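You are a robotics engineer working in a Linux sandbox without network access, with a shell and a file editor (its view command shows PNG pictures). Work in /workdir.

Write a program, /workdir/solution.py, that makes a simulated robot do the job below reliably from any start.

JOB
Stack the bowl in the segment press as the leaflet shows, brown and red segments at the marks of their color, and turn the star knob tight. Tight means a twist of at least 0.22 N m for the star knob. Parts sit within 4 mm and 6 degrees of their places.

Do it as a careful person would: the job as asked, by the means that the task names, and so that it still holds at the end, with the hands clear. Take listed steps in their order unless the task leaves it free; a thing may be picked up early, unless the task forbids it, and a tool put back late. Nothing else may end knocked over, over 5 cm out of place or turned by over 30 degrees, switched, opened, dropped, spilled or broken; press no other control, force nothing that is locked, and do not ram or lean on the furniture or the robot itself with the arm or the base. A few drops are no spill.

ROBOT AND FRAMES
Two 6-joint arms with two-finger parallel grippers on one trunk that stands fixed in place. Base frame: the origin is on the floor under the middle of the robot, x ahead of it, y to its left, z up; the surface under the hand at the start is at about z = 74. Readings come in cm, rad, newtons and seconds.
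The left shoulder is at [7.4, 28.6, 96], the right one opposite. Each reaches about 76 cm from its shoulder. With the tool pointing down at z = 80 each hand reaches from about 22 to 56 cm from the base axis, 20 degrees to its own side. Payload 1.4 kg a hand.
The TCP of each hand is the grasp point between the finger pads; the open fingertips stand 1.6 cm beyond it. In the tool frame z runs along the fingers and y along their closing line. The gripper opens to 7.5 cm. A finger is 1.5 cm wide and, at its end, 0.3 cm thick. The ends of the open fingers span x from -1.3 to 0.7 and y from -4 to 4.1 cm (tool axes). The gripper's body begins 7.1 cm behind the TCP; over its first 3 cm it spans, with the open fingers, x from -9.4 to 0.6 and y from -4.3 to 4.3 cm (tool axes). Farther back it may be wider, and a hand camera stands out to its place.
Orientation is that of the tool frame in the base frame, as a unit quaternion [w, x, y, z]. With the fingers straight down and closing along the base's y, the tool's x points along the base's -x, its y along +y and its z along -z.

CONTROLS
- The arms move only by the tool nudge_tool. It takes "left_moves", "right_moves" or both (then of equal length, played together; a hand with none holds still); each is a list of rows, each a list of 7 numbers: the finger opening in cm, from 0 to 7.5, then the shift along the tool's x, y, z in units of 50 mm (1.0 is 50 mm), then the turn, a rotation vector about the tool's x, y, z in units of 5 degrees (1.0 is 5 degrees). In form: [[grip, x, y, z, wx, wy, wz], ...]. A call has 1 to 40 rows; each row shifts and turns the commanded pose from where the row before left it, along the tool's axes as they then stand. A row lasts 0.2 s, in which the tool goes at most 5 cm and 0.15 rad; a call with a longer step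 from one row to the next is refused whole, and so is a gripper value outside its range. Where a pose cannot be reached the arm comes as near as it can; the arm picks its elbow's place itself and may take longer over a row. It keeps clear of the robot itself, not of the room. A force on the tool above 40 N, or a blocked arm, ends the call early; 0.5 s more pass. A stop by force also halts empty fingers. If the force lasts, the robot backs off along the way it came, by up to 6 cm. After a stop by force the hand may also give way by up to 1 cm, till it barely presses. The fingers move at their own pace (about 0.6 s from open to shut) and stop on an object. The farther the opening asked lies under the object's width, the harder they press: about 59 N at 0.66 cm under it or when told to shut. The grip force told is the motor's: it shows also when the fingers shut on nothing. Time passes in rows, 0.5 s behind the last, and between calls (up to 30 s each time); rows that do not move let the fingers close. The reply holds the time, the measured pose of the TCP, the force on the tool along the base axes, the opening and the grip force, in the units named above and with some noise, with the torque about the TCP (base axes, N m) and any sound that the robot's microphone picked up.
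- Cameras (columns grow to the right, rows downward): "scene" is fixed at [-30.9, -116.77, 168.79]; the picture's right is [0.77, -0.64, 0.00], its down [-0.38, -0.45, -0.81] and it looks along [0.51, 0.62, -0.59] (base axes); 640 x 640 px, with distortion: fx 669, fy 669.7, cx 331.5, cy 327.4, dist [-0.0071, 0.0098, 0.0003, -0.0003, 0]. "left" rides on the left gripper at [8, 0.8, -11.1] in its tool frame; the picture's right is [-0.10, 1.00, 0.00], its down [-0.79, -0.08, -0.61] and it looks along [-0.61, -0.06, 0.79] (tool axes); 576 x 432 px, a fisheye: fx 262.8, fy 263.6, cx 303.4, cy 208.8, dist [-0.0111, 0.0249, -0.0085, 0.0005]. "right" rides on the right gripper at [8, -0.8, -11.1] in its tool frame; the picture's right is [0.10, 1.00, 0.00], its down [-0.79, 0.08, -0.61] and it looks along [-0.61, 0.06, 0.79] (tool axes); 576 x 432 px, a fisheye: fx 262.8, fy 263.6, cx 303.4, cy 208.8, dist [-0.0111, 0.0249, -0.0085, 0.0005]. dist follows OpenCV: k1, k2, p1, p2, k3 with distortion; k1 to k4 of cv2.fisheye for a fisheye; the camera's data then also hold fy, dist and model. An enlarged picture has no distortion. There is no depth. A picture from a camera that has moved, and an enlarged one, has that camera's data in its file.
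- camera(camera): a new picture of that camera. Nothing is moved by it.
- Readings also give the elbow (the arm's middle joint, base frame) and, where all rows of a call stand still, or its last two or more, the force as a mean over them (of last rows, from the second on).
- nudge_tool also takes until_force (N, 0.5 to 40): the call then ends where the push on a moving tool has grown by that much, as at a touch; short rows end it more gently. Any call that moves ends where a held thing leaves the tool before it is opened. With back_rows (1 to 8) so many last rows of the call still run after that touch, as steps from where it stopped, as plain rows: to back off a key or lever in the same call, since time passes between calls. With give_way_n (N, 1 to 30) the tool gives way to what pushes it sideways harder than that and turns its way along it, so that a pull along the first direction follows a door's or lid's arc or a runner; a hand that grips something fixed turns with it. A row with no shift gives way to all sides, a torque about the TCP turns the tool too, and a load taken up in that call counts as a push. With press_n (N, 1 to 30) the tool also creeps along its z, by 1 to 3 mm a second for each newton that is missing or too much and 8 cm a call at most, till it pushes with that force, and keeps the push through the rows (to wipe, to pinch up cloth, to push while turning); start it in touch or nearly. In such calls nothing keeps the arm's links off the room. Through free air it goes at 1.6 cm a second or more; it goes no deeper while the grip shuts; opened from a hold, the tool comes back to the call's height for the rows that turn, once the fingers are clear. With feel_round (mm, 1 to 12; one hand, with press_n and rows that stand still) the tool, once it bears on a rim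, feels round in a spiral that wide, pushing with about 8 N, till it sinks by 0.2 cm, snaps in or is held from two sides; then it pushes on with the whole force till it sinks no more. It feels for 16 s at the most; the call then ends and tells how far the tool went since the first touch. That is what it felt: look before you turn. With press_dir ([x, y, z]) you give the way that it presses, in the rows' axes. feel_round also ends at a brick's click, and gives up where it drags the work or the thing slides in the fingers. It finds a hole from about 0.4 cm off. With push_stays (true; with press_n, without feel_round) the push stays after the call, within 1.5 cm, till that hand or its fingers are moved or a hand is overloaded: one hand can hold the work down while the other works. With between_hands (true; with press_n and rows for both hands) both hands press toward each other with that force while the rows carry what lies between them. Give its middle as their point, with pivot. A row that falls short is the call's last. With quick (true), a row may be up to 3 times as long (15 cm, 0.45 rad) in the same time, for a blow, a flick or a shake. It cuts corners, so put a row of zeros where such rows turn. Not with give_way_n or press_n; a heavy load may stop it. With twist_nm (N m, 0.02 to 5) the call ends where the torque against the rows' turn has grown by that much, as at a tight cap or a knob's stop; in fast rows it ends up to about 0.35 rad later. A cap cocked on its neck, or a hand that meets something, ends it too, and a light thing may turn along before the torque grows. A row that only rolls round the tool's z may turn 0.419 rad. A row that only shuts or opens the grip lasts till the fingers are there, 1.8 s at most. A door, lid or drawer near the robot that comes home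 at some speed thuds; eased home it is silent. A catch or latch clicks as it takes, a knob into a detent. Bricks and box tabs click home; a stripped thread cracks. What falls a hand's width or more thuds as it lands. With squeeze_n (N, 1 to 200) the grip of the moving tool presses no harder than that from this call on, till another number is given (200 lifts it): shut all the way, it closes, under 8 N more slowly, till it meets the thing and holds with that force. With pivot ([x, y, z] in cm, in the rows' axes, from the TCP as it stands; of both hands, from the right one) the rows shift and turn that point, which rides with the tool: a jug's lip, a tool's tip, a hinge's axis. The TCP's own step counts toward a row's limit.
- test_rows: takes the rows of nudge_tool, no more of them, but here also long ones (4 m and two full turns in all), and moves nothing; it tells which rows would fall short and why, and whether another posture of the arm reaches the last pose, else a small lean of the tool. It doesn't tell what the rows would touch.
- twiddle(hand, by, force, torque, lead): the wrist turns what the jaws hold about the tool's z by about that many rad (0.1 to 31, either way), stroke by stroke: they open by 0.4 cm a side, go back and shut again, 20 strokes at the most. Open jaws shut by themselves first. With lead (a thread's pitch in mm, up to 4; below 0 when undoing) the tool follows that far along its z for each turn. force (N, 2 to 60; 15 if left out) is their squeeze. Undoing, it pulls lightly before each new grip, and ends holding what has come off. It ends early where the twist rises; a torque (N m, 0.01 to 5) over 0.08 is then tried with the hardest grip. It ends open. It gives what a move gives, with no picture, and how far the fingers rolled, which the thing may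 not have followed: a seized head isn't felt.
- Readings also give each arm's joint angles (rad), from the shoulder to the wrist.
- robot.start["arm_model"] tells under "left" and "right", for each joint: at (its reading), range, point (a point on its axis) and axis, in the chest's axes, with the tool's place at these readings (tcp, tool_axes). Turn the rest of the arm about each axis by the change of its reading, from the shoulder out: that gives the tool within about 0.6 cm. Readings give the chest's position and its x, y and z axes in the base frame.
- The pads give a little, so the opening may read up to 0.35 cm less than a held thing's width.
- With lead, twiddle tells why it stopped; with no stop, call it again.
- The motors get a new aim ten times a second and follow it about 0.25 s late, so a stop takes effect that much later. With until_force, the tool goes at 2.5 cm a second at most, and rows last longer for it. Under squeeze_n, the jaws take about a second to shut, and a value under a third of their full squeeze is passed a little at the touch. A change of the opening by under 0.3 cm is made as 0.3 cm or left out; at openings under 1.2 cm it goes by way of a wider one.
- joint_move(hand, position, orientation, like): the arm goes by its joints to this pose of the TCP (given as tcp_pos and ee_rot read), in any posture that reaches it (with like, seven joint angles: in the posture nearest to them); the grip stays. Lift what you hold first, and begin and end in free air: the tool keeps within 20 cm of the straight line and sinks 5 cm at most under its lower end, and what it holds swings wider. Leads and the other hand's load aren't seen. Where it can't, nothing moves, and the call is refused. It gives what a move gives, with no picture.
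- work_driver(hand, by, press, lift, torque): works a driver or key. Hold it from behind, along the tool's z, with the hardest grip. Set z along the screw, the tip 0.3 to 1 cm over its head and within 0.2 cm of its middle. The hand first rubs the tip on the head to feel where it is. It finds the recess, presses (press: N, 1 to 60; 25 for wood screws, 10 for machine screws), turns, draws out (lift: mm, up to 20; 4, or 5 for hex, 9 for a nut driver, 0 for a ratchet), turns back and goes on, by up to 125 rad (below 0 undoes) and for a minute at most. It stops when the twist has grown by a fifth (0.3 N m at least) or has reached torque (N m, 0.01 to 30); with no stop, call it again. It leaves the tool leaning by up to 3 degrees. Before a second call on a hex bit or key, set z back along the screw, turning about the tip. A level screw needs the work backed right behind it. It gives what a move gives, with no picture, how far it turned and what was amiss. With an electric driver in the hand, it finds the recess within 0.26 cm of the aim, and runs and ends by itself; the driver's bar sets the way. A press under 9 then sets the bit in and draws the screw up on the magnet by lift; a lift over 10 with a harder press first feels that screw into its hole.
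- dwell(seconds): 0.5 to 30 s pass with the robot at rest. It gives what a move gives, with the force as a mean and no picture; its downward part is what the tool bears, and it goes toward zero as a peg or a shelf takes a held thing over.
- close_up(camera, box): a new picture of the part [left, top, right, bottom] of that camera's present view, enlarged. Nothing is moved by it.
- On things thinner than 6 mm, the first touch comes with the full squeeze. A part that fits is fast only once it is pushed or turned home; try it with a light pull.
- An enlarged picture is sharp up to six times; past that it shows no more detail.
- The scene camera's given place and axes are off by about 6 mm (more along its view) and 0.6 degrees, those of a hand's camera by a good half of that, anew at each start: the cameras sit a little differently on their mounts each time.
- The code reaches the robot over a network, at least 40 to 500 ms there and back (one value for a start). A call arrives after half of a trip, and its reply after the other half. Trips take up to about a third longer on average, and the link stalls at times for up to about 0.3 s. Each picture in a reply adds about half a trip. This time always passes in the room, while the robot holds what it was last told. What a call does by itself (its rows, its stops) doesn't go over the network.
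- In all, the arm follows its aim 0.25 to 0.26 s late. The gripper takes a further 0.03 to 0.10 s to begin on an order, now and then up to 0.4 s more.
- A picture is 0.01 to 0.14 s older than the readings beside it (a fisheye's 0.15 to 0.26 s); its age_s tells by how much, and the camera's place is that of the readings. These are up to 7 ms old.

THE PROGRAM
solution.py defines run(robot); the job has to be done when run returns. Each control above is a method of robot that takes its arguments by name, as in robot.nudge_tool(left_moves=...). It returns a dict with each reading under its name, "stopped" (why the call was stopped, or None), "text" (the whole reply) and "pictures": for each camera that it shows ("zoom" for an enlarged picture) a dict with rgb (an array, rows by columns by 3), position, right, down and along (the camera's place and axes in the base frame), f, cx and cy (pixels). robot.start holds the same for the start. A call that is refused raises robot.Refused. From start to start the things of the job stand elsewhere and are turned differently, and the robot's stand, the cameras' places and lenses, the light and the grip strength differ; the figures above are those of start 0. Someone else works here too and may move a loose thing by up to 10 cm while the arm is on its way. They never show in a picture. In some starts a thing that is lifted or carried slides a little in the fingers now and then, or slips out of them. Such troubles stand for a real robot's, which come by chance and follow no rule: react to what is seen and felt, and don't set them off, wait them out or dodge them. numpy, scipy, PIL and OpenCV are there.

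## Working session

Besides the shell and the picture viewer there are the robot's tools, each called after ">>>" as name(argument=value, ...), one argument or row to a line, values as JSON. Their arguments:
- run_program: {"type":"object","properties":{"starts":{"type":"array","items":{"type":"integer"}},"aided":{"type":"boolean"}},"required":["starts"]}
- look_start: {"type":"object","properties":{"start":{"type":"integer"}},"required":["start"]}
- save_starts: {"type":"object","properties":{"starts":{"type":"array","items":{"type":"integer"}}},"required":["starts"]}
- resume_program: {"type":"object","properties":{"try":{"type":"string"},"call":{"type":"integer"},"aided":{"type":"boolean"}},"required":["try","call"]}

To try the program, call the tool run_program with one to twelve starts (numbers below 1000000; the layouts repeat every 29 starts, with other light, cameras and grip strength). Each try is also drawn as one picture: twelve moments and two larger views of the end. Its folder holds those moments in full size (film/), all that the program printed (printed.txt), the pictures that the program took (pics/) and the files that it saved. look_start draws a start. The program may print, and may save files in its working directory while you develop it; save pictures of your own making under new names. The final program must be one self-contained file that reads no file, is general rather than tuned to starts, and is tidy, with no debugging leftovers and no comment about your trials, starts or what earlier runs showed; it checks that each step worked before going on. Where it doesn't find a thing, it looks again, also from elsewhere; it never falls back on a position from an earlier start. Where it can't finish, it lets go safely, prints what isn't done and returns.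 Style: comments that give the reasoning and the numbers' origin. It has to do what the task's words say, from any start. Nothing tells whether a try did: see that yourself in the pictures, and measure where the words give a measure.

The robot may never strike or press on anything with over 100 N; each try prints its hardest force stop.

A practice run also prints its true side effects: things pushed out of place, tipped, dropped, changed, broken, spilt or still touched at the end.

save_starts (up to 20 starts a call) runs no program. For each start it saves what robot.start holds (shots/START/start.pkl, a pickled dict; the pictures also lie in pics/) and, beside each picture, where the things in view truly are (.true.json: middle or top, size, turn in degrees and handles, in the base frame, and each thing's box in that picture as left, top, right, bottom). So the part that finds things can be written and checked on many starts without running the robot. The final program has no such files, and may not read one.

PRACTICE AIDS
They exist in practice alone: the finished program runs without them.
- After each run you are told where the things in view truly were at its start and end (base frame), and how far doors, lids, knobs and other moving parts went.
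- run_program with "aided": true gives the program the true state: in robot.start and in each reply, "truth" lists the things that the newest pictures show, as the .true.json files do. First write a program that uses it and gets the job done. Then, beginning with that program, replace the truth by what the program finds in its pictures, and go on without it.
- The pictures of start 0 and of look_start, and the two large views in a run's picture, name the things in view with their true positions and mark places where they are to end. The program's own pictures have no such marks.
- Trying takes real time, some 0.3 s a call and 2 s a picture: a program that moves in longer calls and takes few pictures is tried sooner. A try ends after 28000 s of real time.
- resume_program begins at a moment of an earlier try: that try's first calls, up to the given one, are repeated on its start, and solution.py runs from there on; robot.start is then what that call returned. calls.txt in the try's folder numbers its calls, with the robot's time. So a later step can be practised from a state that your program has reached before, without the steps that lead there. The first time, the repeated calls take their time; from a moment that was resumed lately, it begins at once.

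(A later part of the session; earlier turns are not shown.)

```bash
cd /workdir/dev; cat src/70_sight*
```

```text
# ---------------------------------------------------------------------------------------------
# Keeping track of the press and the parts with the hands' cameras.
# ---------------------------------------------------------------------------------------------
DOWN = np.diag([-1.0, 1, -1])  # fingers straight down, camera toward the robot


class Stuck(Exception):
    """The job cannot go on."""


class Lookout:
    def __init__(self, robot):
        self.arms = left, right = [Arm(robot, side) for side in ("left", "right")]
        left.other, right.other = right, left
        self.room, self.gauge = Room(self.arms), Gauge(self.arms)
        self.random = np.random.default_rng(0)

    def overhead(self, arm, bearing):
        """Joint angles from which the camera sees a third of the table; bearing counts outward."""
        bearing *= np.sign(arm.foot[1])
        R = turn(Z * bearing) @ turn(-Y * 12 * DEG) @ DOWN
        return arm.joints_for(pose(R, arm.foot * [1, 1, 0] + polar(16, bearing, 113) - R @ arm.mount[:3, 3]))

    def travel(self, arm, goal, pace=0.7):
        """Go to joint angles by a clear way, with the other arm parked. Returns whether the arm got there."""
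        for mover, q in ((arm.other, self.overhead(arm.other, 55 * DEG)), (arm, goal)):
            if mover is arm or np.abs(mover.joints - q).max() > 0.2:
                self.leave_rod(mover)
                way, roomy = self.room.route(mover, q)
                if way is None or mover.follow(way, pace if roomy else 0.4):
                    return False
        return True

    def leave_rod(self, arm):
        """Fingers that stand close by the rod first rise along it; they would catch it as they open or swing."""
        if self.room.ground is not None:
            tip = carry(inverse(self.room.press) @ arm.tool, Z * TIP)
            if norm(tip[:2]) < 6.5 and tip[2] < ROD_TOP + 1:
                arm.glide(shift(Z * (ROD_TOP + 2 - tip[2])) @ arm.tool, 0.45, still=0, free=False)

    def vantages(self, arm, point, distance):
        """Joint angles from which the camera sees a point from about that far, the best first."""
        count, random = 3000, self.random
        toward = np.arctan2(*(point - arm.foot)[1::-1])
        sights = np.array([polar(np.sin(slant), way, -np.cos(slant)) for slant, way in zip(
            random.uniform(0, 62 * DEG, count), toward + random.normal(0, 0.6, count))])
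        ranges = distance * random.uniform(0.85, 1.9, count)
        seen = arm.mount[:3, :3] @ unit([0, -0.5, 1])  # the point is to show well clear of the fingers
        tools = np.tile(np.eye(4), (count, 1, 1))
        for T, sight, roll, far in zip(tools, sights, random.uniform(-2, 2, count), ranges):
            R = turn(Z * (toward + roll)) @ DOWN
            T[:3, :3] = turn_onto(R @ seen, sight) @ R
            T[:3, 3] = point - far * sight - T[:3, :3] @ arm.mount[:3, 3]
        joints = arm.joints_for(tools)
        costs = 3 * np.abs(ranges / distance - 1) + 1.5 * (1 + sights[:, 2]) + 0.2 * np.abs(joints[:, 5])
        obstacles = self.room.obstacles(arm.load and arm.load.thing)
        for number in np.argsort(np.where(arm.leeway(joints) > 0.12, costs, np.inf)):
            if arm.leeway(joints[number]) > 0.12 and \
                    self.room.clearance(arm, joints[number], 3, obstacles, 3.5, arm.load, 3.5) >= 3.5:
                yield joints[number]

    def visit(self, arm, point, distance, count):
        """Take the arm to several vantages that differ from each other, pausing at each."""
        visited = []
        for q in self.vantages(arm, point, distance):
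            if all(norm((q - old) * [3, 2, 2, 1.5, 2, 1]) > 1.3 for old in visited) and self.travel(arm, q):
                visited.append(q)
                yield
                if len(visited) == count:
                    return

    def tiles(self, arm):
        """Six pictures that cover what the arm can see of the table, each with the readings it was taken at."""
        views = []
        for bearing in (45, 0, -45):
            if self.travel(arm, self.overhead(arm, bearing * DEG), pace=1):
                views += [arm.window([left, -1.0], [left + 1.2, 0.2]) for left in (-1.15, -0.05)]
        return views

    def prepare(self):
        """Raise the hands, find the press, calibrate both arms on it, and map the board."""
        room = self.room
        for arm in self.arms:
            if arm.tool[2, 3] < 98:
                arm.glide(shift(Z * (98 - arm.tool[2, 3])) @ arm.tool, 0.5)
        views = []
        for arm in self.arms:
            arm.set_grip(3.5)
            if self.travel(arm, self.overhead(arm, -20 * DEG)):
                for _ in range(3):
                    if arm.find_mount() or not self.travel(arm, arm.joints + [0.15, 0, 0, 0, 0, 0]):
                        break
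            arm.grip = 0.0  # shut fingers hide the least
            views += self.tiles(arm)
        self.locate_press(views)
        self.gauge.pin()
        for view in views:
            view.pose = view.arm.camera_at(*view.readings)
        room.ground = Ground(views, room.press[:3, 3])
        for arm in self.arms:
            arm.grey[:] = room.ground.grey([view for view in views if view.arm is arm])
        room.ground.trim(views)
        for kind, count in STOCK.items():
            fits = discover(views, kind, room.bodies(), room.ground)[:count]
            room.things += [Thing(kind, fit.pose) for fit in fits]
            room.things += [Thing(kind, None) for _ in range(count - len(fits))]

    def locate_press(self, views):
        """Try the likeliest places of the press from close by.

        Until the arms are calibrated, views from different postures disagree by up to 15 cm; so each pair of
        tiles makes its own guess.
        """
        guesses = [guess_press(pair, [42, 0], 55) for pair in zip(views[::2], views[1::2])]
        for score, guess in sorted(guesses, key=lambda entry: -entry[0]):
            if score > 0.3:
                self.room.press = guess
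                self.gauge.forget_press(guess)
                near, far = sorted(self.arms, key=lambda arm: norm(arm.foot - guess[:3, 3]))
                if self.study_press(near, 4):
                    self.study_press(far, 4)
                    return
        raise Stuck("the press was not found")

    def study_press(self, arm, count):
        """Look at the whole press from several sides, widely at first. Returns whether it was seen."""
        room, seen = self.room, 0
        for _ in self.visit(arm, room.press[:3, 3] + 3 * Z, 33, count + 3):
            centre, reach = room.press[:3, 3], 6 if seen else 14
            view = arm.look([centre + 17 * Z] + [centre + polar(9 + reach, angle) for angle in POCKETS[::3]])
            if arm.load:
                view.blind |= view.silhouette(arm.load.thing.kind.solids, arm.tool @ inverse(arm.load.grip))
            if any(thing.seat is not None for thing in room.things):
                fit = follow_press(view, room.stack(), room.press, reach)
            else:
                fit = find_press(view, centre, reach)
            if fit.match > 0.5:
                self.gauge.update(arm, view, fit)
                room.move_press(self.gauge.press)
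                seen += 1
            if seen == count:
                break
        return seen > 0

    def seek_press(self):
        """Find the press again, which may have been moved; an empty hand sees more of it."""
        arms = sorted(self.arms, key=lambda arm: (bool(arm.load), norm(arm.foot - self.room.press[:3, 3])))
        if not any(self.study_press(arm, 2) for arm in arms):
            raise Stuck("the press was lost from sight")

    def see_press(self, arm, view, held=None):
        """The press's pose in a picture taken close over it, or None.

        Its own edges are the surer guide. Where little of them shows, those of the parts in it are added.
        """
        room, spread = self.room, [0.6, 0.6, 0.6, 0.012, 0.012, 0.03]
        for stacked in (False, True):
            shape = room.stack() if stacked else PRESS
            hiders = [t.body for t in room.things if (t is held or not t.lost)
                      and not (stacked and t.seat is not None and t.kind is not KNOB)]
            fit = fit_edges(view, shape, room.press, spread, 12, hiders)
            if fit.match < 0.6 and fit.count:
                others = [fit_edges(view, shape, T, spread, 12, hiders)
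                          for T in slide_onto_edges(view, shape, room.press, 2, hiders)]
                fit = max([fit] + others, key=lambda fit: fit.match)
            if fit.match > 0.45 and fit.count > 170:
                self.gauge.update(arm, view, fit)
                room.move_press(self.gauge.press)
                return fit.pose
        return None

    def see_held(self, view, plan, doubt):
        """Take the grip from a picture. The pads square the part, but it may slide and turn between them.

        Close over the press, marks and shadows pass for the part's edges. So a new grip is believed only if it
        fits better by doubt than the known one does.
        """
        arm, kind = plan.arm, plan.thing.kind
        guess, pads, R = arm.tool @ inverse(plan.grip), arm.tool @ shift(Z * (TIP - 0.6)), arm.tool[:3, :3]
        mix = np.block([[R, np.cross(R.T, (guess - pads)[:3, 3]).T], [np.zeros((3, 3)), R]])
        square = 0.15 if plan.pinch.cost >= (2 if kind is KNOB else 6) else 0.04
        spread = mix @ np.diag(np.square([0.4, 0.15, 0.4, square, 0.2, square])) @ mix.T
        # The fingers hide only what lies behind them, and the part is partly before them.
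        hiders = [(Solids(finger_solids(arm.opening + 0.1)), arm.tool),
                  *in_line(view, guess[:3, 3], kind.radius, self.room.bodies(plan.thing))]
        view.blind, blind = np.zeros_like(view.blind), view.blind
        best = kept = fit_edges(view, kind.shape, guess, [0.015] * 3 + [0.004] * 3, 3, hiders)
        if kept.match + doubt < 0.85:
            best = fit_edges(view, kind.shape, guess, spread, 12, hiders)
        if max(best.match, kept.match + doubt) < 0.65:
            turned = [pads @ spin(Y * angle * DEG) @ inverse(pads) @ guess for angle in range(-45, 46, 3)]
            steps = square_grid(min(0.6 * kind.radius, 3), 0.15) @ R.T[::2]
            others = [fit_edges(view, kind.shape, T, spread, 12, hiders)
                      for T in sweep(view, kind.shape, turned, steps, hiders, 5)]
            best = max([best] + others, key=lambda other: other.match + 0.04 * (other is best))
        view.blind = blind
        if best.match <= max(kept.match + doubt, 0.35):
            best, kept.pose = kept, guess
        plan.thing.pose = kind.like(best.pose, guess)
        plan.grip = inverse(plan.thing.pose) @ arm.tool
        return best

    def sits(self, view, press, thing, seat):
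        """A fit of a part at its seat, and its step from there.

        It is taken to lie flat, within the seat's play of about 1 mm, unless standing on a rim with one side
        explains the picture far better; marks and shadows alone let a free fit gain up to 0.2.
        """
        kind = thing.kind
        T, others = kind.like(press @ seat.pose, thing.pose), self.room.bodies(thing)
        spread = [0.08, 0.08, 0.03 + 0.1 * (seat.gate > 2.5 or kind in RINGS), 0.01, 0.01, 0.03]
        flat, tilt = fit_edges(view, kind.shape, T, spread, 6, others), 0.55 / kind.radius
        cocked = [fit_edges(view, kind.shape, nudged(T, np.r_[0.4 * Z, polar(tilt, way)]),
                            [0.25] * 3 + [0.6 * tilt] * 2 + [0.08], 8, others) for way in POCKETS[::3]]
        fit = max([flat] + cocked, key=lambda fit: fit.match + 0.24 * (fit is flat))
        return fit, gap(fit.pose, kind.like(T, fit.pose))

    def see_knob(self, arm, thing):
        """Find how the knob is turned and how far it has gone down the rod. Returns whether it was seen."""
        view = arm.look_round()
        press = self.see_press(arm, view)
        press = self.room.press if press is None else press
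        fit = max((fit_edges(view, KNOB.shape, press @ pose(turn(Z * yaw), Z * (ROD_TOP + up)),
                             [0.05, 0.05, 0.4, 0.02, 0.02, 0.3], 10)
                   for yaw in np.arange(0, 60, 15) * DEG for up in (0.3, 0.7, 1.2)), key=lambda fit: fit.match)
        if fit.match > 0.45:
            thing.seat = inverse(press) @ fit.pose
            thing.pose = self.room.press @ thing.seat
        return fit.match > 0.45

    def refit(self, view, thing, careful):
        """Fit a resting thing near its last pose, and failing that in any pose."""
        kind, room, point = thing.kind, self.room, thing.pose[:3, 3]

        def leans(fit):
            return kind.nearest_rest(fit.pose)[1] > 0.1

        fit = search(view, kind, point, 1.8, room.bodies(thing), room.ground, [thing.pose])
        if fit.score < (0.75 if careful else 0.55) or careful and leans(fit):
            other = search(view, kind, point, 2.5, room.bodies(thing), room.ground)
            fit = other if other.score - 0.08 * leans(other) > fit.score - 0.08 * leans(fit) + 0.03 else fit
        return fit

    def observe(self, arm, view, target=None, held=None):
        """Bring the loose things near the hand up to date, and find those that are not where they were."""
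        room = self.room
        near = [t for t in room.things if t.seat is None and not t.lost and t is not held
                and norm(t.pose[:3, 3] - arm.tool[:3, 3]) < 14 + t.kind.radius]
        for thing in sorted(near, key=lambda t: t is not target):
            shape, hiders = thing.kind.shape, in_line(view, thing.pose[:3, 3], thing.kind.radius, room.bodies(thing))
            whole = len(shape.visible(carry(inverse(thing.pose), view.eye)))
            if thing is target or len(Outline(view, shape, thing.pose, hiders, 9999)) > 0.8 * whole:
                fit = self.refit(view, thing, thing is target)
                thing.lost = fit.score < 0.45
                if thing is target and fit.score > 0.65 and room.ground.bears(thing.kind, fit.pose):
                    self.gauge.level(arm, view, fit, room.ground.level(fit.pose[:3, 3]) + thing.kind.drop(fit.pose))
                    room.move_press(self.gauge.press)
                if fit.score > 0.65 or (thing is target and not thing.lost):
                    thing.pose = thing.kind.like(fit.pose, thing.pose)
        self.recover([view])

    def recover(self, views, anywhere=False):
        """Give what the views show besides the known things to the lost ones."""
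        for kind in STOCK:
            lost = [t for t in self.room.things if t.lost and t.kind is kind]
            if lost:
                for fit in discover(views, kind, self.room.bodies(), self.room.ground, 0.6, anywhere)[:len(lost)]:
                    thing = min(lost, key=lambda t: np.inf if t.pose is None else norm((t.pose - fit.pose)[:3, 3]))
                    thing.pose, thing.lost, thing.hunted = fit.pose, False, False
                    lost.remove(thing)

    def nearest_arm(self, point):
        arm = min(self.arms, key=lambda arm: norm(arm.foot - point))
        arm.grip = 0.0  # shut fingers hide the least
        return arm

    def review(self, thing):
        """Look at a thing from close by."""
        arm = self.nearest_arm(thing.pose[:3, 3])
        for _ in self.visit(arm, thing.pose[:3, 3], 19, 1):
            self.observe(arm, arm.look_at(thing.pose[:3, 3], thing.kind.radius + 6), thing)

    def comb(self, thing, point, count):
        """Look for a lost thing round a point, from so many sides. Returns whether it was found."""
        arm = self.nearest_arm(point)
        for _ in self.visit(arm, point, 30, count):
            view = arm.look_at(point, 15)
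            for anywhere in (False, norm(point - self.room.press[:3, 3]) < 22):
                self.recover([view], anywhere)
            if not thing.lost:
                return True
        return False

    def hunt(self, thing, thorough):
        """Look for a lost thing round its last place, then over the whole table: from high up, or piece by piece."""
        if thing.pose is not None and self.comb(thing, np.r_[thing.pose[:2, 3], BOARD], 3):
            return
        if thorough:
            spots = [[x, y, 0] for y in range(-42, 43, 21) for x in (-14, 10)]
            any(self.comb(thing, spot, 1) for spot in carry(self.room.ground.pose, spots))
        for arm in self.arms:
            if thing.lost:
                arm.grip = 0.0
                views = self.tiles(arm)
                for anywhere in (False, True):
                    self.recover(views, anywhere)
```

```bash
cd /workdir/dev; cat src/80_job*
```

```text
# ---------------------------------------------------------------------------------------------
# The job: carrying the parts to their seats in the leaflet's order, and turning the knob.
# ---------------------------------------------------------------------------------------------
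SQUEEZE = 50  # N; at half of that, a segment that touches a rim turns between the pads
ROLL = 1.85  # the wrist rolls by 2.06 either way
KNOB_GRIP = pose(DOWN, 1.45 * Z)  # the fingertips reach to the underside of the lobes


def leaflet():
    """The seats, step by step. Heights add up from the parts' own; a ring meets the spider's step at its rim.

    The knob's seat is where it stands on the start of the thread.
    """
    pockets = [Seat(kind, FLOOR, 6.69, angle, DIVIDER_TOP)
               for kind, angle in zip([PADAUK, MAPLE, WALNUT, MAPLE] * 3, POCKETS)]
    rings = [[Seat(kind, 4.8 + 1.9 * level, rim=5.75 + 1.93 * level)] for level, kind in enumerate(RINGS)]
    return [pockets[::2], pockets[1::2], [Seat(SPIDER, 3.3, angle=60 * DEG)], *rings,
            [Seat(DISC, 10.6)], [Seat(WASHER, 13.6)], [Seat(KNOB, 15.6)]]


class Slipped(Exception):
    """The part has left the fingers."""


class Job(Lookout):
    def __init__(self, robot):
        super().__init__(robot)
        self.steps, self.tight = leaflet(), False

    def open_seats(self):
        """The empty seats of the first step that is not done."""
        return next(filter(None, ([seat for seat in step if seat.thing is None] for step in self.steps)), [])

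    def work(self):
        for _ in range(100):  # 19 parts, some of which are carried twice or need a second attempt
            if self.open_seats():
                self.carry(self.choose(self.open_seats()))
            elif self.tighten(self.steps[-1][0]):
                return
        raise Stuck("too many attempts failed")

    def finish(self):
        """Put down what is still held, and take the hands away."""
        for arm in self.arms:
            if arm.load:
                self.set_aside(arm.load)
        for arm in self.arms:
            self.travel(arm, self.overhead(arm, 55 * DEG))

    def undone(self):
        missing = collections.Counter(seat.kind.name for step in self.steps for seat in step if seat.thing is None)
        return [f"{count} x {name} not in the press" for name, count in missing.items()] + \
            ["the star knob is not tight"] * (not self.tight)

    # ----- Choosing and taking a part -----

    def choose(self, seats):
        """The cheapest carry that serves these seats. If there is none, the parts are looked at anew."""
        room = self.room
        wanted = [t for t in room.things if t.seat is None and any(seat.kind is t.kind for seat in seats)]
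        for attempt in range(6):
            for thing in room.things:
                if attempt and thing in wanted and not thing.lost:
                    self.review(thing)
                if thing.lost and (thing in wanted or thing.pose is not None) and (attempt or not thing.hunted):
                    self.hunt(thing, attempt > 1)
                    thing.hunted = thing.lost
            plan = self.best_plan([thing for thing in wanted if not thing.lost], seats)
            if plan:
                return plan
            if wanted[0].kind in RINGS and not wanted[0].lost:
                self.draw_nearer(wanted[0])
        raise Stuck(f"no way was found to bring a {wanted[0].kind.name} to the press")

    def best_plan(self, things, seats):
        """A part that lies loose on the press goes first; parts that have given trouble go last."""
        def distance(thing):
            return norm((thing.pose - self.room.press)[:2, 3])

        things, plans = [thing for thing in things if distance(thing) < 9.5] or things, []
        for effort in range(4):
            for thing in sorted(things, key=lambda thing: distance(thing) + 20 * thing.failures):
                plans.append(Plan(self.room, thing, self.seats_for(thing, seats), effort))
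                if effort and plans[-1].cost < np.inf:
                    break
            best = min(plans, key=lambda plan: plan.cost + 3 * plan.thing.failures, default=None)
            if best and best.cost < (np.inf if effort else 1.7 * CARRY_COST):
                return best
        return None

    def seats_for(self, thing, seats):
        loose = [t.body for t in self.room.things if t.seat is None and not t.lost and t is not thing]
        return [seat for seat in seats if seat.kind is thing.kind
                and all(apart((seat.kind.solids, self.room.press @ seat.pose), body, 0.1) > -0.1 for body in loose)]

    def draw_nearer(self, ring):
        """Hook a ring that lies too far off to be gripped, and draw it over the board toward the arm."""
        arm = self.nearest_arm(ring.pose[:3, 3])
        if norm((ring.pose[:3, 3] - arm.foot)[:2]) < 55:  # then distance is not what hinders
            return
        tool, pull = hook_for(self.room, arm, ring)
        if tool is not None and self.travel(arm, arm.joints_for(shift(Z * HOVER) @ tool)):
            self.observe(arm, arm.look_round(), ring)
            tool, pull = hook_for(self.room, arm, ring)
            say("HOOK", tool is not None and tool[:3, 3], tool is not None and tool[:3, 2], pull)  # dev
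        if tool is not None and not ring.lost and self.travel(arm, arm.joints_for(shift(Z * HOVER) @ tool)):
            if not arm.glide(tool, 0.25, free=False) and not arm.glide(shift(pull) @ tool, 0.15, free=False):
                ring.pose = shift(pull - unit(pull)) @ ring.pose  # the fingers meet its wall after about 1 cm
            arm.glide(shift(Z * HOVER) @ arm.tool)

    def carry(self, plan):
        arm, thing = plan.arm, plan.thing
        try:
            if self.pick(plan):
                self.deliver(plan)
        except Slipped:
            thing.pose, thing.lost, arm.load = arm.tool @ inverse(plan.grip), True, None
            arm.set_grip(plan.pinch.width + plan.spare(plan.seat)[0])
            arm.glide(shift(Z * 2) @ arm.tool)

    def pick(self, plan):
        """Take the thing as planned and lift it. Returns whether the fingers closed on it."""
        arm, thing, kind, width = plan.arm, plan.thing, plan.thing.kind, plan.pinch.width
        thing.failures += 1
        thing.spurned.append(thing.pose @ plan.grip)
        arm.grip = width + plan.spare()[0]
        for _ in range(3):
            expected = thing.pose @ plan.grip
            if not self.travel(arm, arm.joints_for(shift(approach(kind, thing.pose, expected)) @ expected)):
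                return False
            self.observe(arm, arm.look_round(), thing)
            plan.obstacles, tool = self.room.obstacles(thing), thing.pose @ plan.grip
            miss = gap(expected, tool)
            if thing.lost or norm(miss[3:]) > 0.3 or not plan.is_clear(arm, thing.pose, plan.grip, width):
                thing.failures -= 0.7
                if not thing.lost:  # else the next attempt is to look from another side
                    thing.spurned.pop()
                return False
            if norm(miss[:3]) < 1.2:
                break
        away, lift = approach(kind, thing.pose, tool), self.room.lift(thing)
        stopped = arm.glide(shift(2.5 * unit(away)) @ tool, still=0, free=False) or arm.glide(shift(0.25 * Z) @ tool)
        if not stopped:
            arm.settle(tool, 0.12)
            grip = inverse(thing.pose) @ arm.tool
            # Closing centres the part.
            plan.grip = grip @ shift(Y * carry(inverse(grip) @ plan.grip, Z * TIP)[1])
            arm.set_grip(0.0, squeeze_n=SQUEEZE)
        if stopped or not self.holds(plan):
            arm.set_grip(width + plan.spare()[0])
            arm.glide(shift(away) @ arm.tool)
            return False
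        arm.load, grip, level = plan, plan.grip, thing.pose[2, 3] - kind.drop(thing.pose)
        arm.glide(shift(Z * lift) @ arm.tool, free=lift == HOVER)
        _, fit = self.inspect(plan, -1)
        slid = norm(carry(plan.grip - grip, Z * (TIP - 0.5)))  # at the middle of the pads
        if (fit.match < 0.3 or slid > 1.3) and thing.failures < 3:  # it might fall on the way
            self.put_down(plan, level)
        return arm.load is not None

    def holds(self, plan):
        return max(plan.pinch.width - 0.9, 0.2) < plan.arm.opening < plan.pinch.width + 0.7

    def inspect(self, plan, doubt):
        """Make sure that the part is still held, and see how. Returns the picture and the fit."""
        if plan.arm.interrupted:
            plan.arm.set_grip(0.0)
        if not self.holds(plan):
            raise Slipped
        view = plan.arm.look_round()
        return view, self.see_held(view, plan, doubt)

    # ----- Carrying it, and putting it down on the board -----

    def deliver(self, plan):
        """Bring the held part to where it is to go. If the grip will not do for that, plan anew with it."""
        arm, aside, sought = plan.arm, False, False
        for _ in range(7):
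            tool, plan.obstacles = self.release_pose(plan), self.room.obstacles(plan.thing)
            # A part that sits crooked between the pads will not stay so.
            aside |= bool(plan.seat) and abs(abs(plan.grip[2, 1]) - abs(plan.pinch.closing[2])) > 0.15
            if aside or not plan.is_clear(arm, tool @ inverse(plan.grip), plan.grip, plan.pinch.width, plan.seat):
                if not self.replan(plan, aside):
                    break
                tool = self.release_pose(plan)
            above = shift(Z * (plan.seat.arrival if plan.seat else HOVER)) @ tool
            q = arm.joints_for(above)
            arrived = self.travel(arm, q if arm.leeway(q) > 0.03 else arm.nearest(above, arm.joints))
            if arrived and plan.seat and not sought and self.see_press(arm, arm.look_round(), plan.thing) is None:
                sought, aside = True, False
                self.seek_press()
            elif arrived and (self.insert(plan) if plan.seat else self.lay_down(plan)):
                return
            else:
                aside = not arm.interrupted
            self.inspect(plan, -1)
        self.set_aside(plan)

    def release_pose(self, plan):
        """The tool's pose for letting go, with the grip as it truly is."""
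        kind = plan.thing.kind
        if plan.seat:
            return kind.like(self.room.press @ plan.seat.pose, plan.tool @ inverse(plan.grip)) @ plan.grip
        T = plan.target
        return shift(Z * (BOARD + kind.drop(T) - T[2, 3])) @ kind.like(T, plan.tool @ inverse(plan.grip)) @ plan.grip

    def replan(self, plan, aside):
        seats = self.seats_for(plan.thing, self.open_seats())
        for effort in range(3):
            other = Plan(self.room, plan.thing, seats, effort, plan, aside)
            if other.cost < np.inf:
                plan.seat, plan.tool, plan.target, plan.effort = other.seat, other.tool, other.target, effort
                return True
        return False

    def let_go(self, plan, away):
        """Open as widely as there is room for, since the hand sways by some mm as it starts to rise, and leave."""
        arm, bodies = plan.arm, self.room.bodies()

        def closeness(opening):
            return sum(np.exp(-4 * apart((hand(opening, arm.side), arm.tool), body, 1.5)) for body in bodies)

        arm.load = None
        arm.set_grip(min(np.minimum(plan.pinch.width + np.array([0.7, 1.3, 1.9, 2.5]), 7.5), key=closeness))
        arm.glide(shift(away) @ arm.tool, free=False)

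    def lay_down(self, plan):
        arm, thing, kind = plan.arm, plan.thing, plan.thing.kind
        self.observe(arm, self.inspect(plan, 0.05)[0], held=thing)
        arm.glide(shift(Z * (BOARD + kind.drop(thing.pose) - thing.pose[2, 3])) @ arm.tool, 0.25, free=False)
        T = arm.tool @ inverse(plan.grip)
        R = turn_onto(T[:3, :3] @ kind.nearest_rest(T)[0], -Z) @ T[:3, :3]
        T = pose(R, [*T[:2, 3], BOARD + kind.drop(R)])
        self.let_go(plan, approach(kind, T, arm.tool))
        thing.pose, thing.failures, thing.spurned = T, min(thing.failures, 0.5), []
        self.observe(arm, arm.look_round(), thing)
        return True

    def set_aside(self, plan):
        """Put the part on a free spot, tilted as it is or with the fingers straight down; failing that, where it is.

        If the fingers reach beyond it, it is let go a little above the board.
        """
        arm, thing, kind, air = plan.arm, plan.thing, plan.thing.kind, 0
        plan.obstacles = self.room.obstacles(thing)
        for height, spot, R, yaw in itertools.product((0, 0.6, 1.5), self.room.free_spots(thing),
                                                      (arm.tool[:3, :3], DOWN), POCKETS):
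            T = pose(turn(Z * yaw) @ R @ plan.grip[:3, :3].T, spot)
            T = shift(Z * (kind.drop(T) + height)) @ T
            if plan.is_clear(arm, T, plan.grip, plan.pinch.width) and \
                    self.travel(arm, arm.joints_for(shift(Z * HOVER) @ T @ plan.grip)):
                air = height
                break
        self.put_down(plan, BOARD + air)

    def put_down(self, plan, level):
        """Lower the part as it hangs until it touches or reaches that level, and let go. It is looked for anew."""
        arm, thing = plan.arm, plan.thing
        T = arm.tool @ inverse(plan.grip)
        arm.glide(shift(Z * (level + thing.kind.drop(T) - T[2, 3])) @ arm.tool, 0.2, free=False, until_force=25)
        thing.pose = arm.tool @ inverse(plan.grip)
        self.let_go(plan, Z * HOVER)
        thing.lost = True

    # ----- Putting it into the press -----

    def sight(self, plan, doubt=0.25):
        """From one picture: the grip, and the pose that the part is to have in its seat."""
        arm, thing = plan.arm, plan.thing
        press = self.see_press(arm, self.inspect(plan, doubt)[0], thing)
        thing.pose = arm.tool @ inverse(plan.grip)
        return thing.kind.like((self.room.press if press is None else press) @ plan.seat.pose, thing.pose)

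    def steer(self, plan, goal, **options):
        """A small move of the held part toward a pose, judged at the middle of its underside."""
        point = carry(plan.arm.tool @ inverse(plan.grip), -Z * plan.thing.kind.half)
        return plan.arm.correct(goal @ plan.grip, point=point, **options)

    def miss(self, plan, goal):
        """The step that would bring the middle of the held part's underside to where a pose has it."""
        below = shift(-Z * plan.thing.kind.half)
        return gap(plan.arm.tool @ inverse(plan.grip) @ below, goal @ below)

    def height(self, plan, target):
        return (inverse(target) @ plan.arm.tool @ inverse(plan.grip))[2, 3]

    def line_up(self, plan, target):
        """Come down to the gate in short steps, so that most joints keep their way while errors are taken out."""
        up = plan.seat.gate
        plan.arm.glide(shift(Z * (up + 1.0)) @ target @ plan.grip)
        for height in (0.6, 0.25, 0, 0, 0, 0, None):
            target = self.sight(plan)
            miss = self.miss(plan, target @ shift(Z * up))
            say("gate", miss * MM)  # dev
            if height is None or norm(miss[:2]) < plan.seat.play and norm(miss[3:]) < 0.03 and miss[2] > -0.45:
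                break
            if not self.steer(plan, target @ shift(Z * (up + height))) and not height:
                break
        return target

    def enter(self, plan, target):
        """Go down past the rim. Returns the seat's pose as seen anew, and whether the part went in.

        The arm presses with 15 N for each cm that it is held back, so it is led by half a cm at the most.
        Friction keeps a part that stands on the rim from sliding in; it is lifted by 3 mm and set down again.
        """
        arm, end, stalls = plan.arm, max(plan.seat.gate - 1.3, 0), 0
        while self.height(plan, target) > end + 0.12:
            before = self.height(plan, target)
            self.steer(plan, target @ shift(Z * max(before - 0.5, end - 0.08)), pace=0.12, free=False)
            say("  step", self.miss(plan, target @ shift(Z * end)) * MM, plan.arm.force)  # dev
            if self.height(plan, target) > before - 0.1:
                stalls, target = stalls + 1, self.sight(plan)
                miss = self.miss(plan, target)
                say("  stall", miss * MM)  # dev
                if stalls == 4 or norm(miss[3:]) > 0.1 or -miss[2] < end + 0.25:
                    break
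                arm.glide(shift([*miss[:2], 0.3]) @ arm.tool, 0.2, free=False)
                target = self.sight(plan)
        target = self.sight(plan)
        say("down", self.miss(plan, target @ shift(Z * end)) * MM)  # dev
        return target, self.height(plan, target) < end + (0.45 if end else 0.25)

    def sink(self, plan, target):
        """Lower the part from the rim into its seat, as far as it goes. Returns the seat's pose as last seen.

        Pushed from one side, a bore locks on the rod, and the arm would shove the loose press. So the steps are
        short at first, and once 3.5 cm of the rod guide the part, the grip is eased so that it can right itself.
        """
        arm, stalls = plan.arm, 0
        while stalls < 3 and self.height(plan, target) > 0.15:
            before = self.height(plan, target)
            depth = plan.seat.gate - before
            step = min(0.4 + 0.4 * depth, 2.2, before - 0.5) if before > 1 else before + 0.08
            arm.glide(shift(Z * (before - step)) @ target @ plan.grip, 0.2, free=False,
                      squeeze_n=15 if depth > 3.5 else SQUEEZE)
            if plan.seat.gate > 1.3:  # dev
                say("  sink", self.miss(plan, target) * MM, arm.force, arm.squeeze)  # dev
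            if before - self.height(plan, target) < max(0.15, 0.3 * step):
                if before < 0.6:
                    break
                arm.follow([arm.joints], free=False)  # takes the load off
                stalls, target = stalls + 1, self.sight(plan, 0.05)
        return target

    def insert(self, plan):
        """Put the held part into its seat and let go. Returns False if it is still held, over the seat."""
        arm, thing, kind, seat = plan.arm, plan.thing, plan.thing.kind, plan.seat
        if (arm.tool @ inverse(plan.grip))[2, 2] < 0:  # either side will do, but heights count along the part's z
            plan.grip = spin(X * np.pi) @ plan.grip
        for attempt in range(5):
            if kind is KNOB:  # once it is on the thread, turning it back would turn the press
                self.wind(arm, plan.grip, seat.pose[2, 3] + seat.arrival, 30 * DEG - ROLL, 1)
            target, entered = self.enter(plan, self.line_up(plan, self.sight(plan, 0.03 - 0.1 * attempt)))
            if entered and (kind is not KNOB or self.start_thread(plan)):
                break
            arm.glide(shift(Z * (seat.arrival - self.height(plan, target))) @ arm.tool)
        else:
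            seat.spurned.append(arm.tool)
            return False
        if kind is KNOB:
            self.let_go(plan, 0 * Z)
            thing.seat, seat.thing = inverse(self.room.press) @ thing.pose, thing
            return True
        target = self.sink(plan, target)
        if seat.gate > 1.3:  # on a long way down, the part may have slid between the pads
            target = self.sight(plan)
            say("seat", gap(thing.pose, target) * MM, arm.force)  # dev
        self.let_go(plan, Z * max(HOVER, approach(kind, target, arm.tool)[2]))
        thing.pose = target
        self.confirm(arm, thing, seat)
        return True

    def confirm(self, arm, thing, seat):
        """Count a part as seated if a picture shows it well within the 4 mm and 6 degrees allowed."""
        point, share = thing.pose[:3, 3], 0.8 if thing.failures < 2 else 0.92
        for _ in itertools.chain([None], self.visit(arm, point, 20, 3)):
            view = arm.look_round()
            press = self.see_press(arm, view)
            if press is None:
                self.seek_press()
                thing.pose = thing.kind.like(self.room.press @ seat.pose, thing.pose)
                continue
            fit, miss = self.sits(view, press, thing, seat)
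            say("LEFT", thing.kind.name, miss * MM, fit.match, fit.count)  # dev
            notefit("left", view, thing.kind.name, fit)  # dev
            if fit.match > 0.5 and norm(miss[:3]) < share * 0.4 and norm(miss[3:]) < share * 6 * DEG:
                thing.seat, seat.thing = thing.kind.like(seat.pose, inverse(self.room.press) @ fit.pose), thing
                return
            if fit.match > 0.7:  # plainly askew, so it is to be picked up again
                thing.pose = fit.pose
                return
        thing.lost = True

    # ----- The star knob -----

    def roll(self, arm):
        """How far the hand is rolled clockwise from the way in which its arm points at the press."""
        return wrap(np.arctan2(*(self.room.press[:3, 3] - arm.foot)[1::-1]) - yaw_of(arm.tool[:3, :3] @ DOWN))

    def wind(self, arm, grip, height, roll, pace, **options):
        """Take the hand round the rod to that roll, as if it held the knob with its middle at that height."""
        yaw, angle = yaw_of(arm.tool @ inverse(grip)), roll - self.roll(arm)
        place = self.room.press[:3, 3] + Z * height
        return arm.trace([pose(turn(Z * (yaw - part)), place) @ grip
                          for part in np.linspace(0, angle, int(abs(angle) / 0.15) + 2)[1:]], pace, **options)

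    def start_thread(self, plan):
        """Turn the held knob forward under a light push. Returns whether it is then seen or felt to be on the rod."""
        arm = plan.arm
        self.wind(arm, plan.grip, plan.seat.pose[2, 3] - 0.15, ROLL, 0.6, free=False, twist_nm=0.2)
        miss = self.miss(plan, self.sight(plan))
        say("thread", miss * MM)  # dev
        if norm(miss[:2]) < 0.17 and miss[2] > -0.15:
            return True
        before = arm.tool
        arm.glide(shift(Z * 0.8) @ before, 0.15, free=False)  # a pull of 12 N at the most
        say("pull", gap(before, arm.tool) * MM)  # dev
        return arm.tool[2, 3] < before[2, 3] + 0.4

    def tighten(self, seat):
        """Run the knob down in light, quick strokes, and tighten it in a firm, slow one. Returns whether it is tight.

        Stops on torque leave out the joints' friction, so one at 0.35 N m is safely over the 0.22 asked for.
        """
        thing, press = seat.thing, self.room.press
        arm = min(self.arms, key=lambda arm: norm(arm.foot - press[:3, 3]))
        height, snug = seat.pose[2, 3] - 0.4, False  # half way down the thread's free length
        tool = pose(turn(Z * np.arctan2(*(press[:3, 3] - arm.foot)[1::-1])), press[:3, 3] + Z * height) @ KNOB_GRIP
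        arm.set_grip(6.2)
        if norm((arm.tool - tool)[:3, 3]) > 1.5:
            if not self.travel(arm, arm.nearest(shift(Z * 3.5) @ tool, self.overhead(arm, 0))) or arm.glide(tool):
                return False
        for _ in range(24):
            self.wind(arm, KNOB_GRIP, height, -0.8 if snug else 30 * DEG - ROLL, 1)
            # With two lobes on each pad, it neither turns as they close nor rolls out from between them.
            if self.see_knob(arm, thing):
                askew = wrap(yaw_of(arm.tool) - yaw_of(thing.pose), 60 * DEG)
                self.wind(arm, KNOB_GRIP, height, self.roll(arm) + askew, 0.5)
            self.wind(arm, KNOB_GRIP, height, self.roll(arm), 0.3)
            arm.set_grip(0.0, squeeze_n=40 if snug else 12)
            if not 2.6 < arm.opening < 5.2:
                thing.lost, thing.seat, seat.thing = True, None, None
            elif snug:
                roll = self.roll(arm) + 0.45
                stopped = self.wind(arm, KNOB_GRIP, height - 0.1, roll, 0.09, free=False, twist_nm=0.35)
                self.tight, snug = "torque" in (stopped or ""), False
            else:
                snug = bool(self.wind(arm, KNOB_GRIP, height - 0.1, ROLL, 0.7, free=False, twist_nm=0.15))
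            say("stroke", thing.seat is not None and thing.seat[:3, 3] * 10, snug, self.tight, arm.opening)  # dev
            arm.set_grip(6.2)
            if self.tight or thing.lost:
                break
        arm.glide(shift(Z * 3.5) @ arm.tool, free=False)
        if self.tight and self.see_knob(arm, thing) and thing.seat[2, 3] > height:
            self.tight = False
            raise Stuck("the star knob has jammed before it reached the washer")
        say("knob at", thing.seat is not None and thing.seat[:3, 3] * 10)  # dev
        return self.tight


def run(robot):
    job = Job(robot)
    try:
        try:
            job.prepare()
            job.work()
        finally:
            job.finish()
    except (Stuck, robot.Refused, np.linalg.LinAlgError) as reason:
        print("Stopped:", reason)
    for item in job.undone():
        print("Not done:", item)
```

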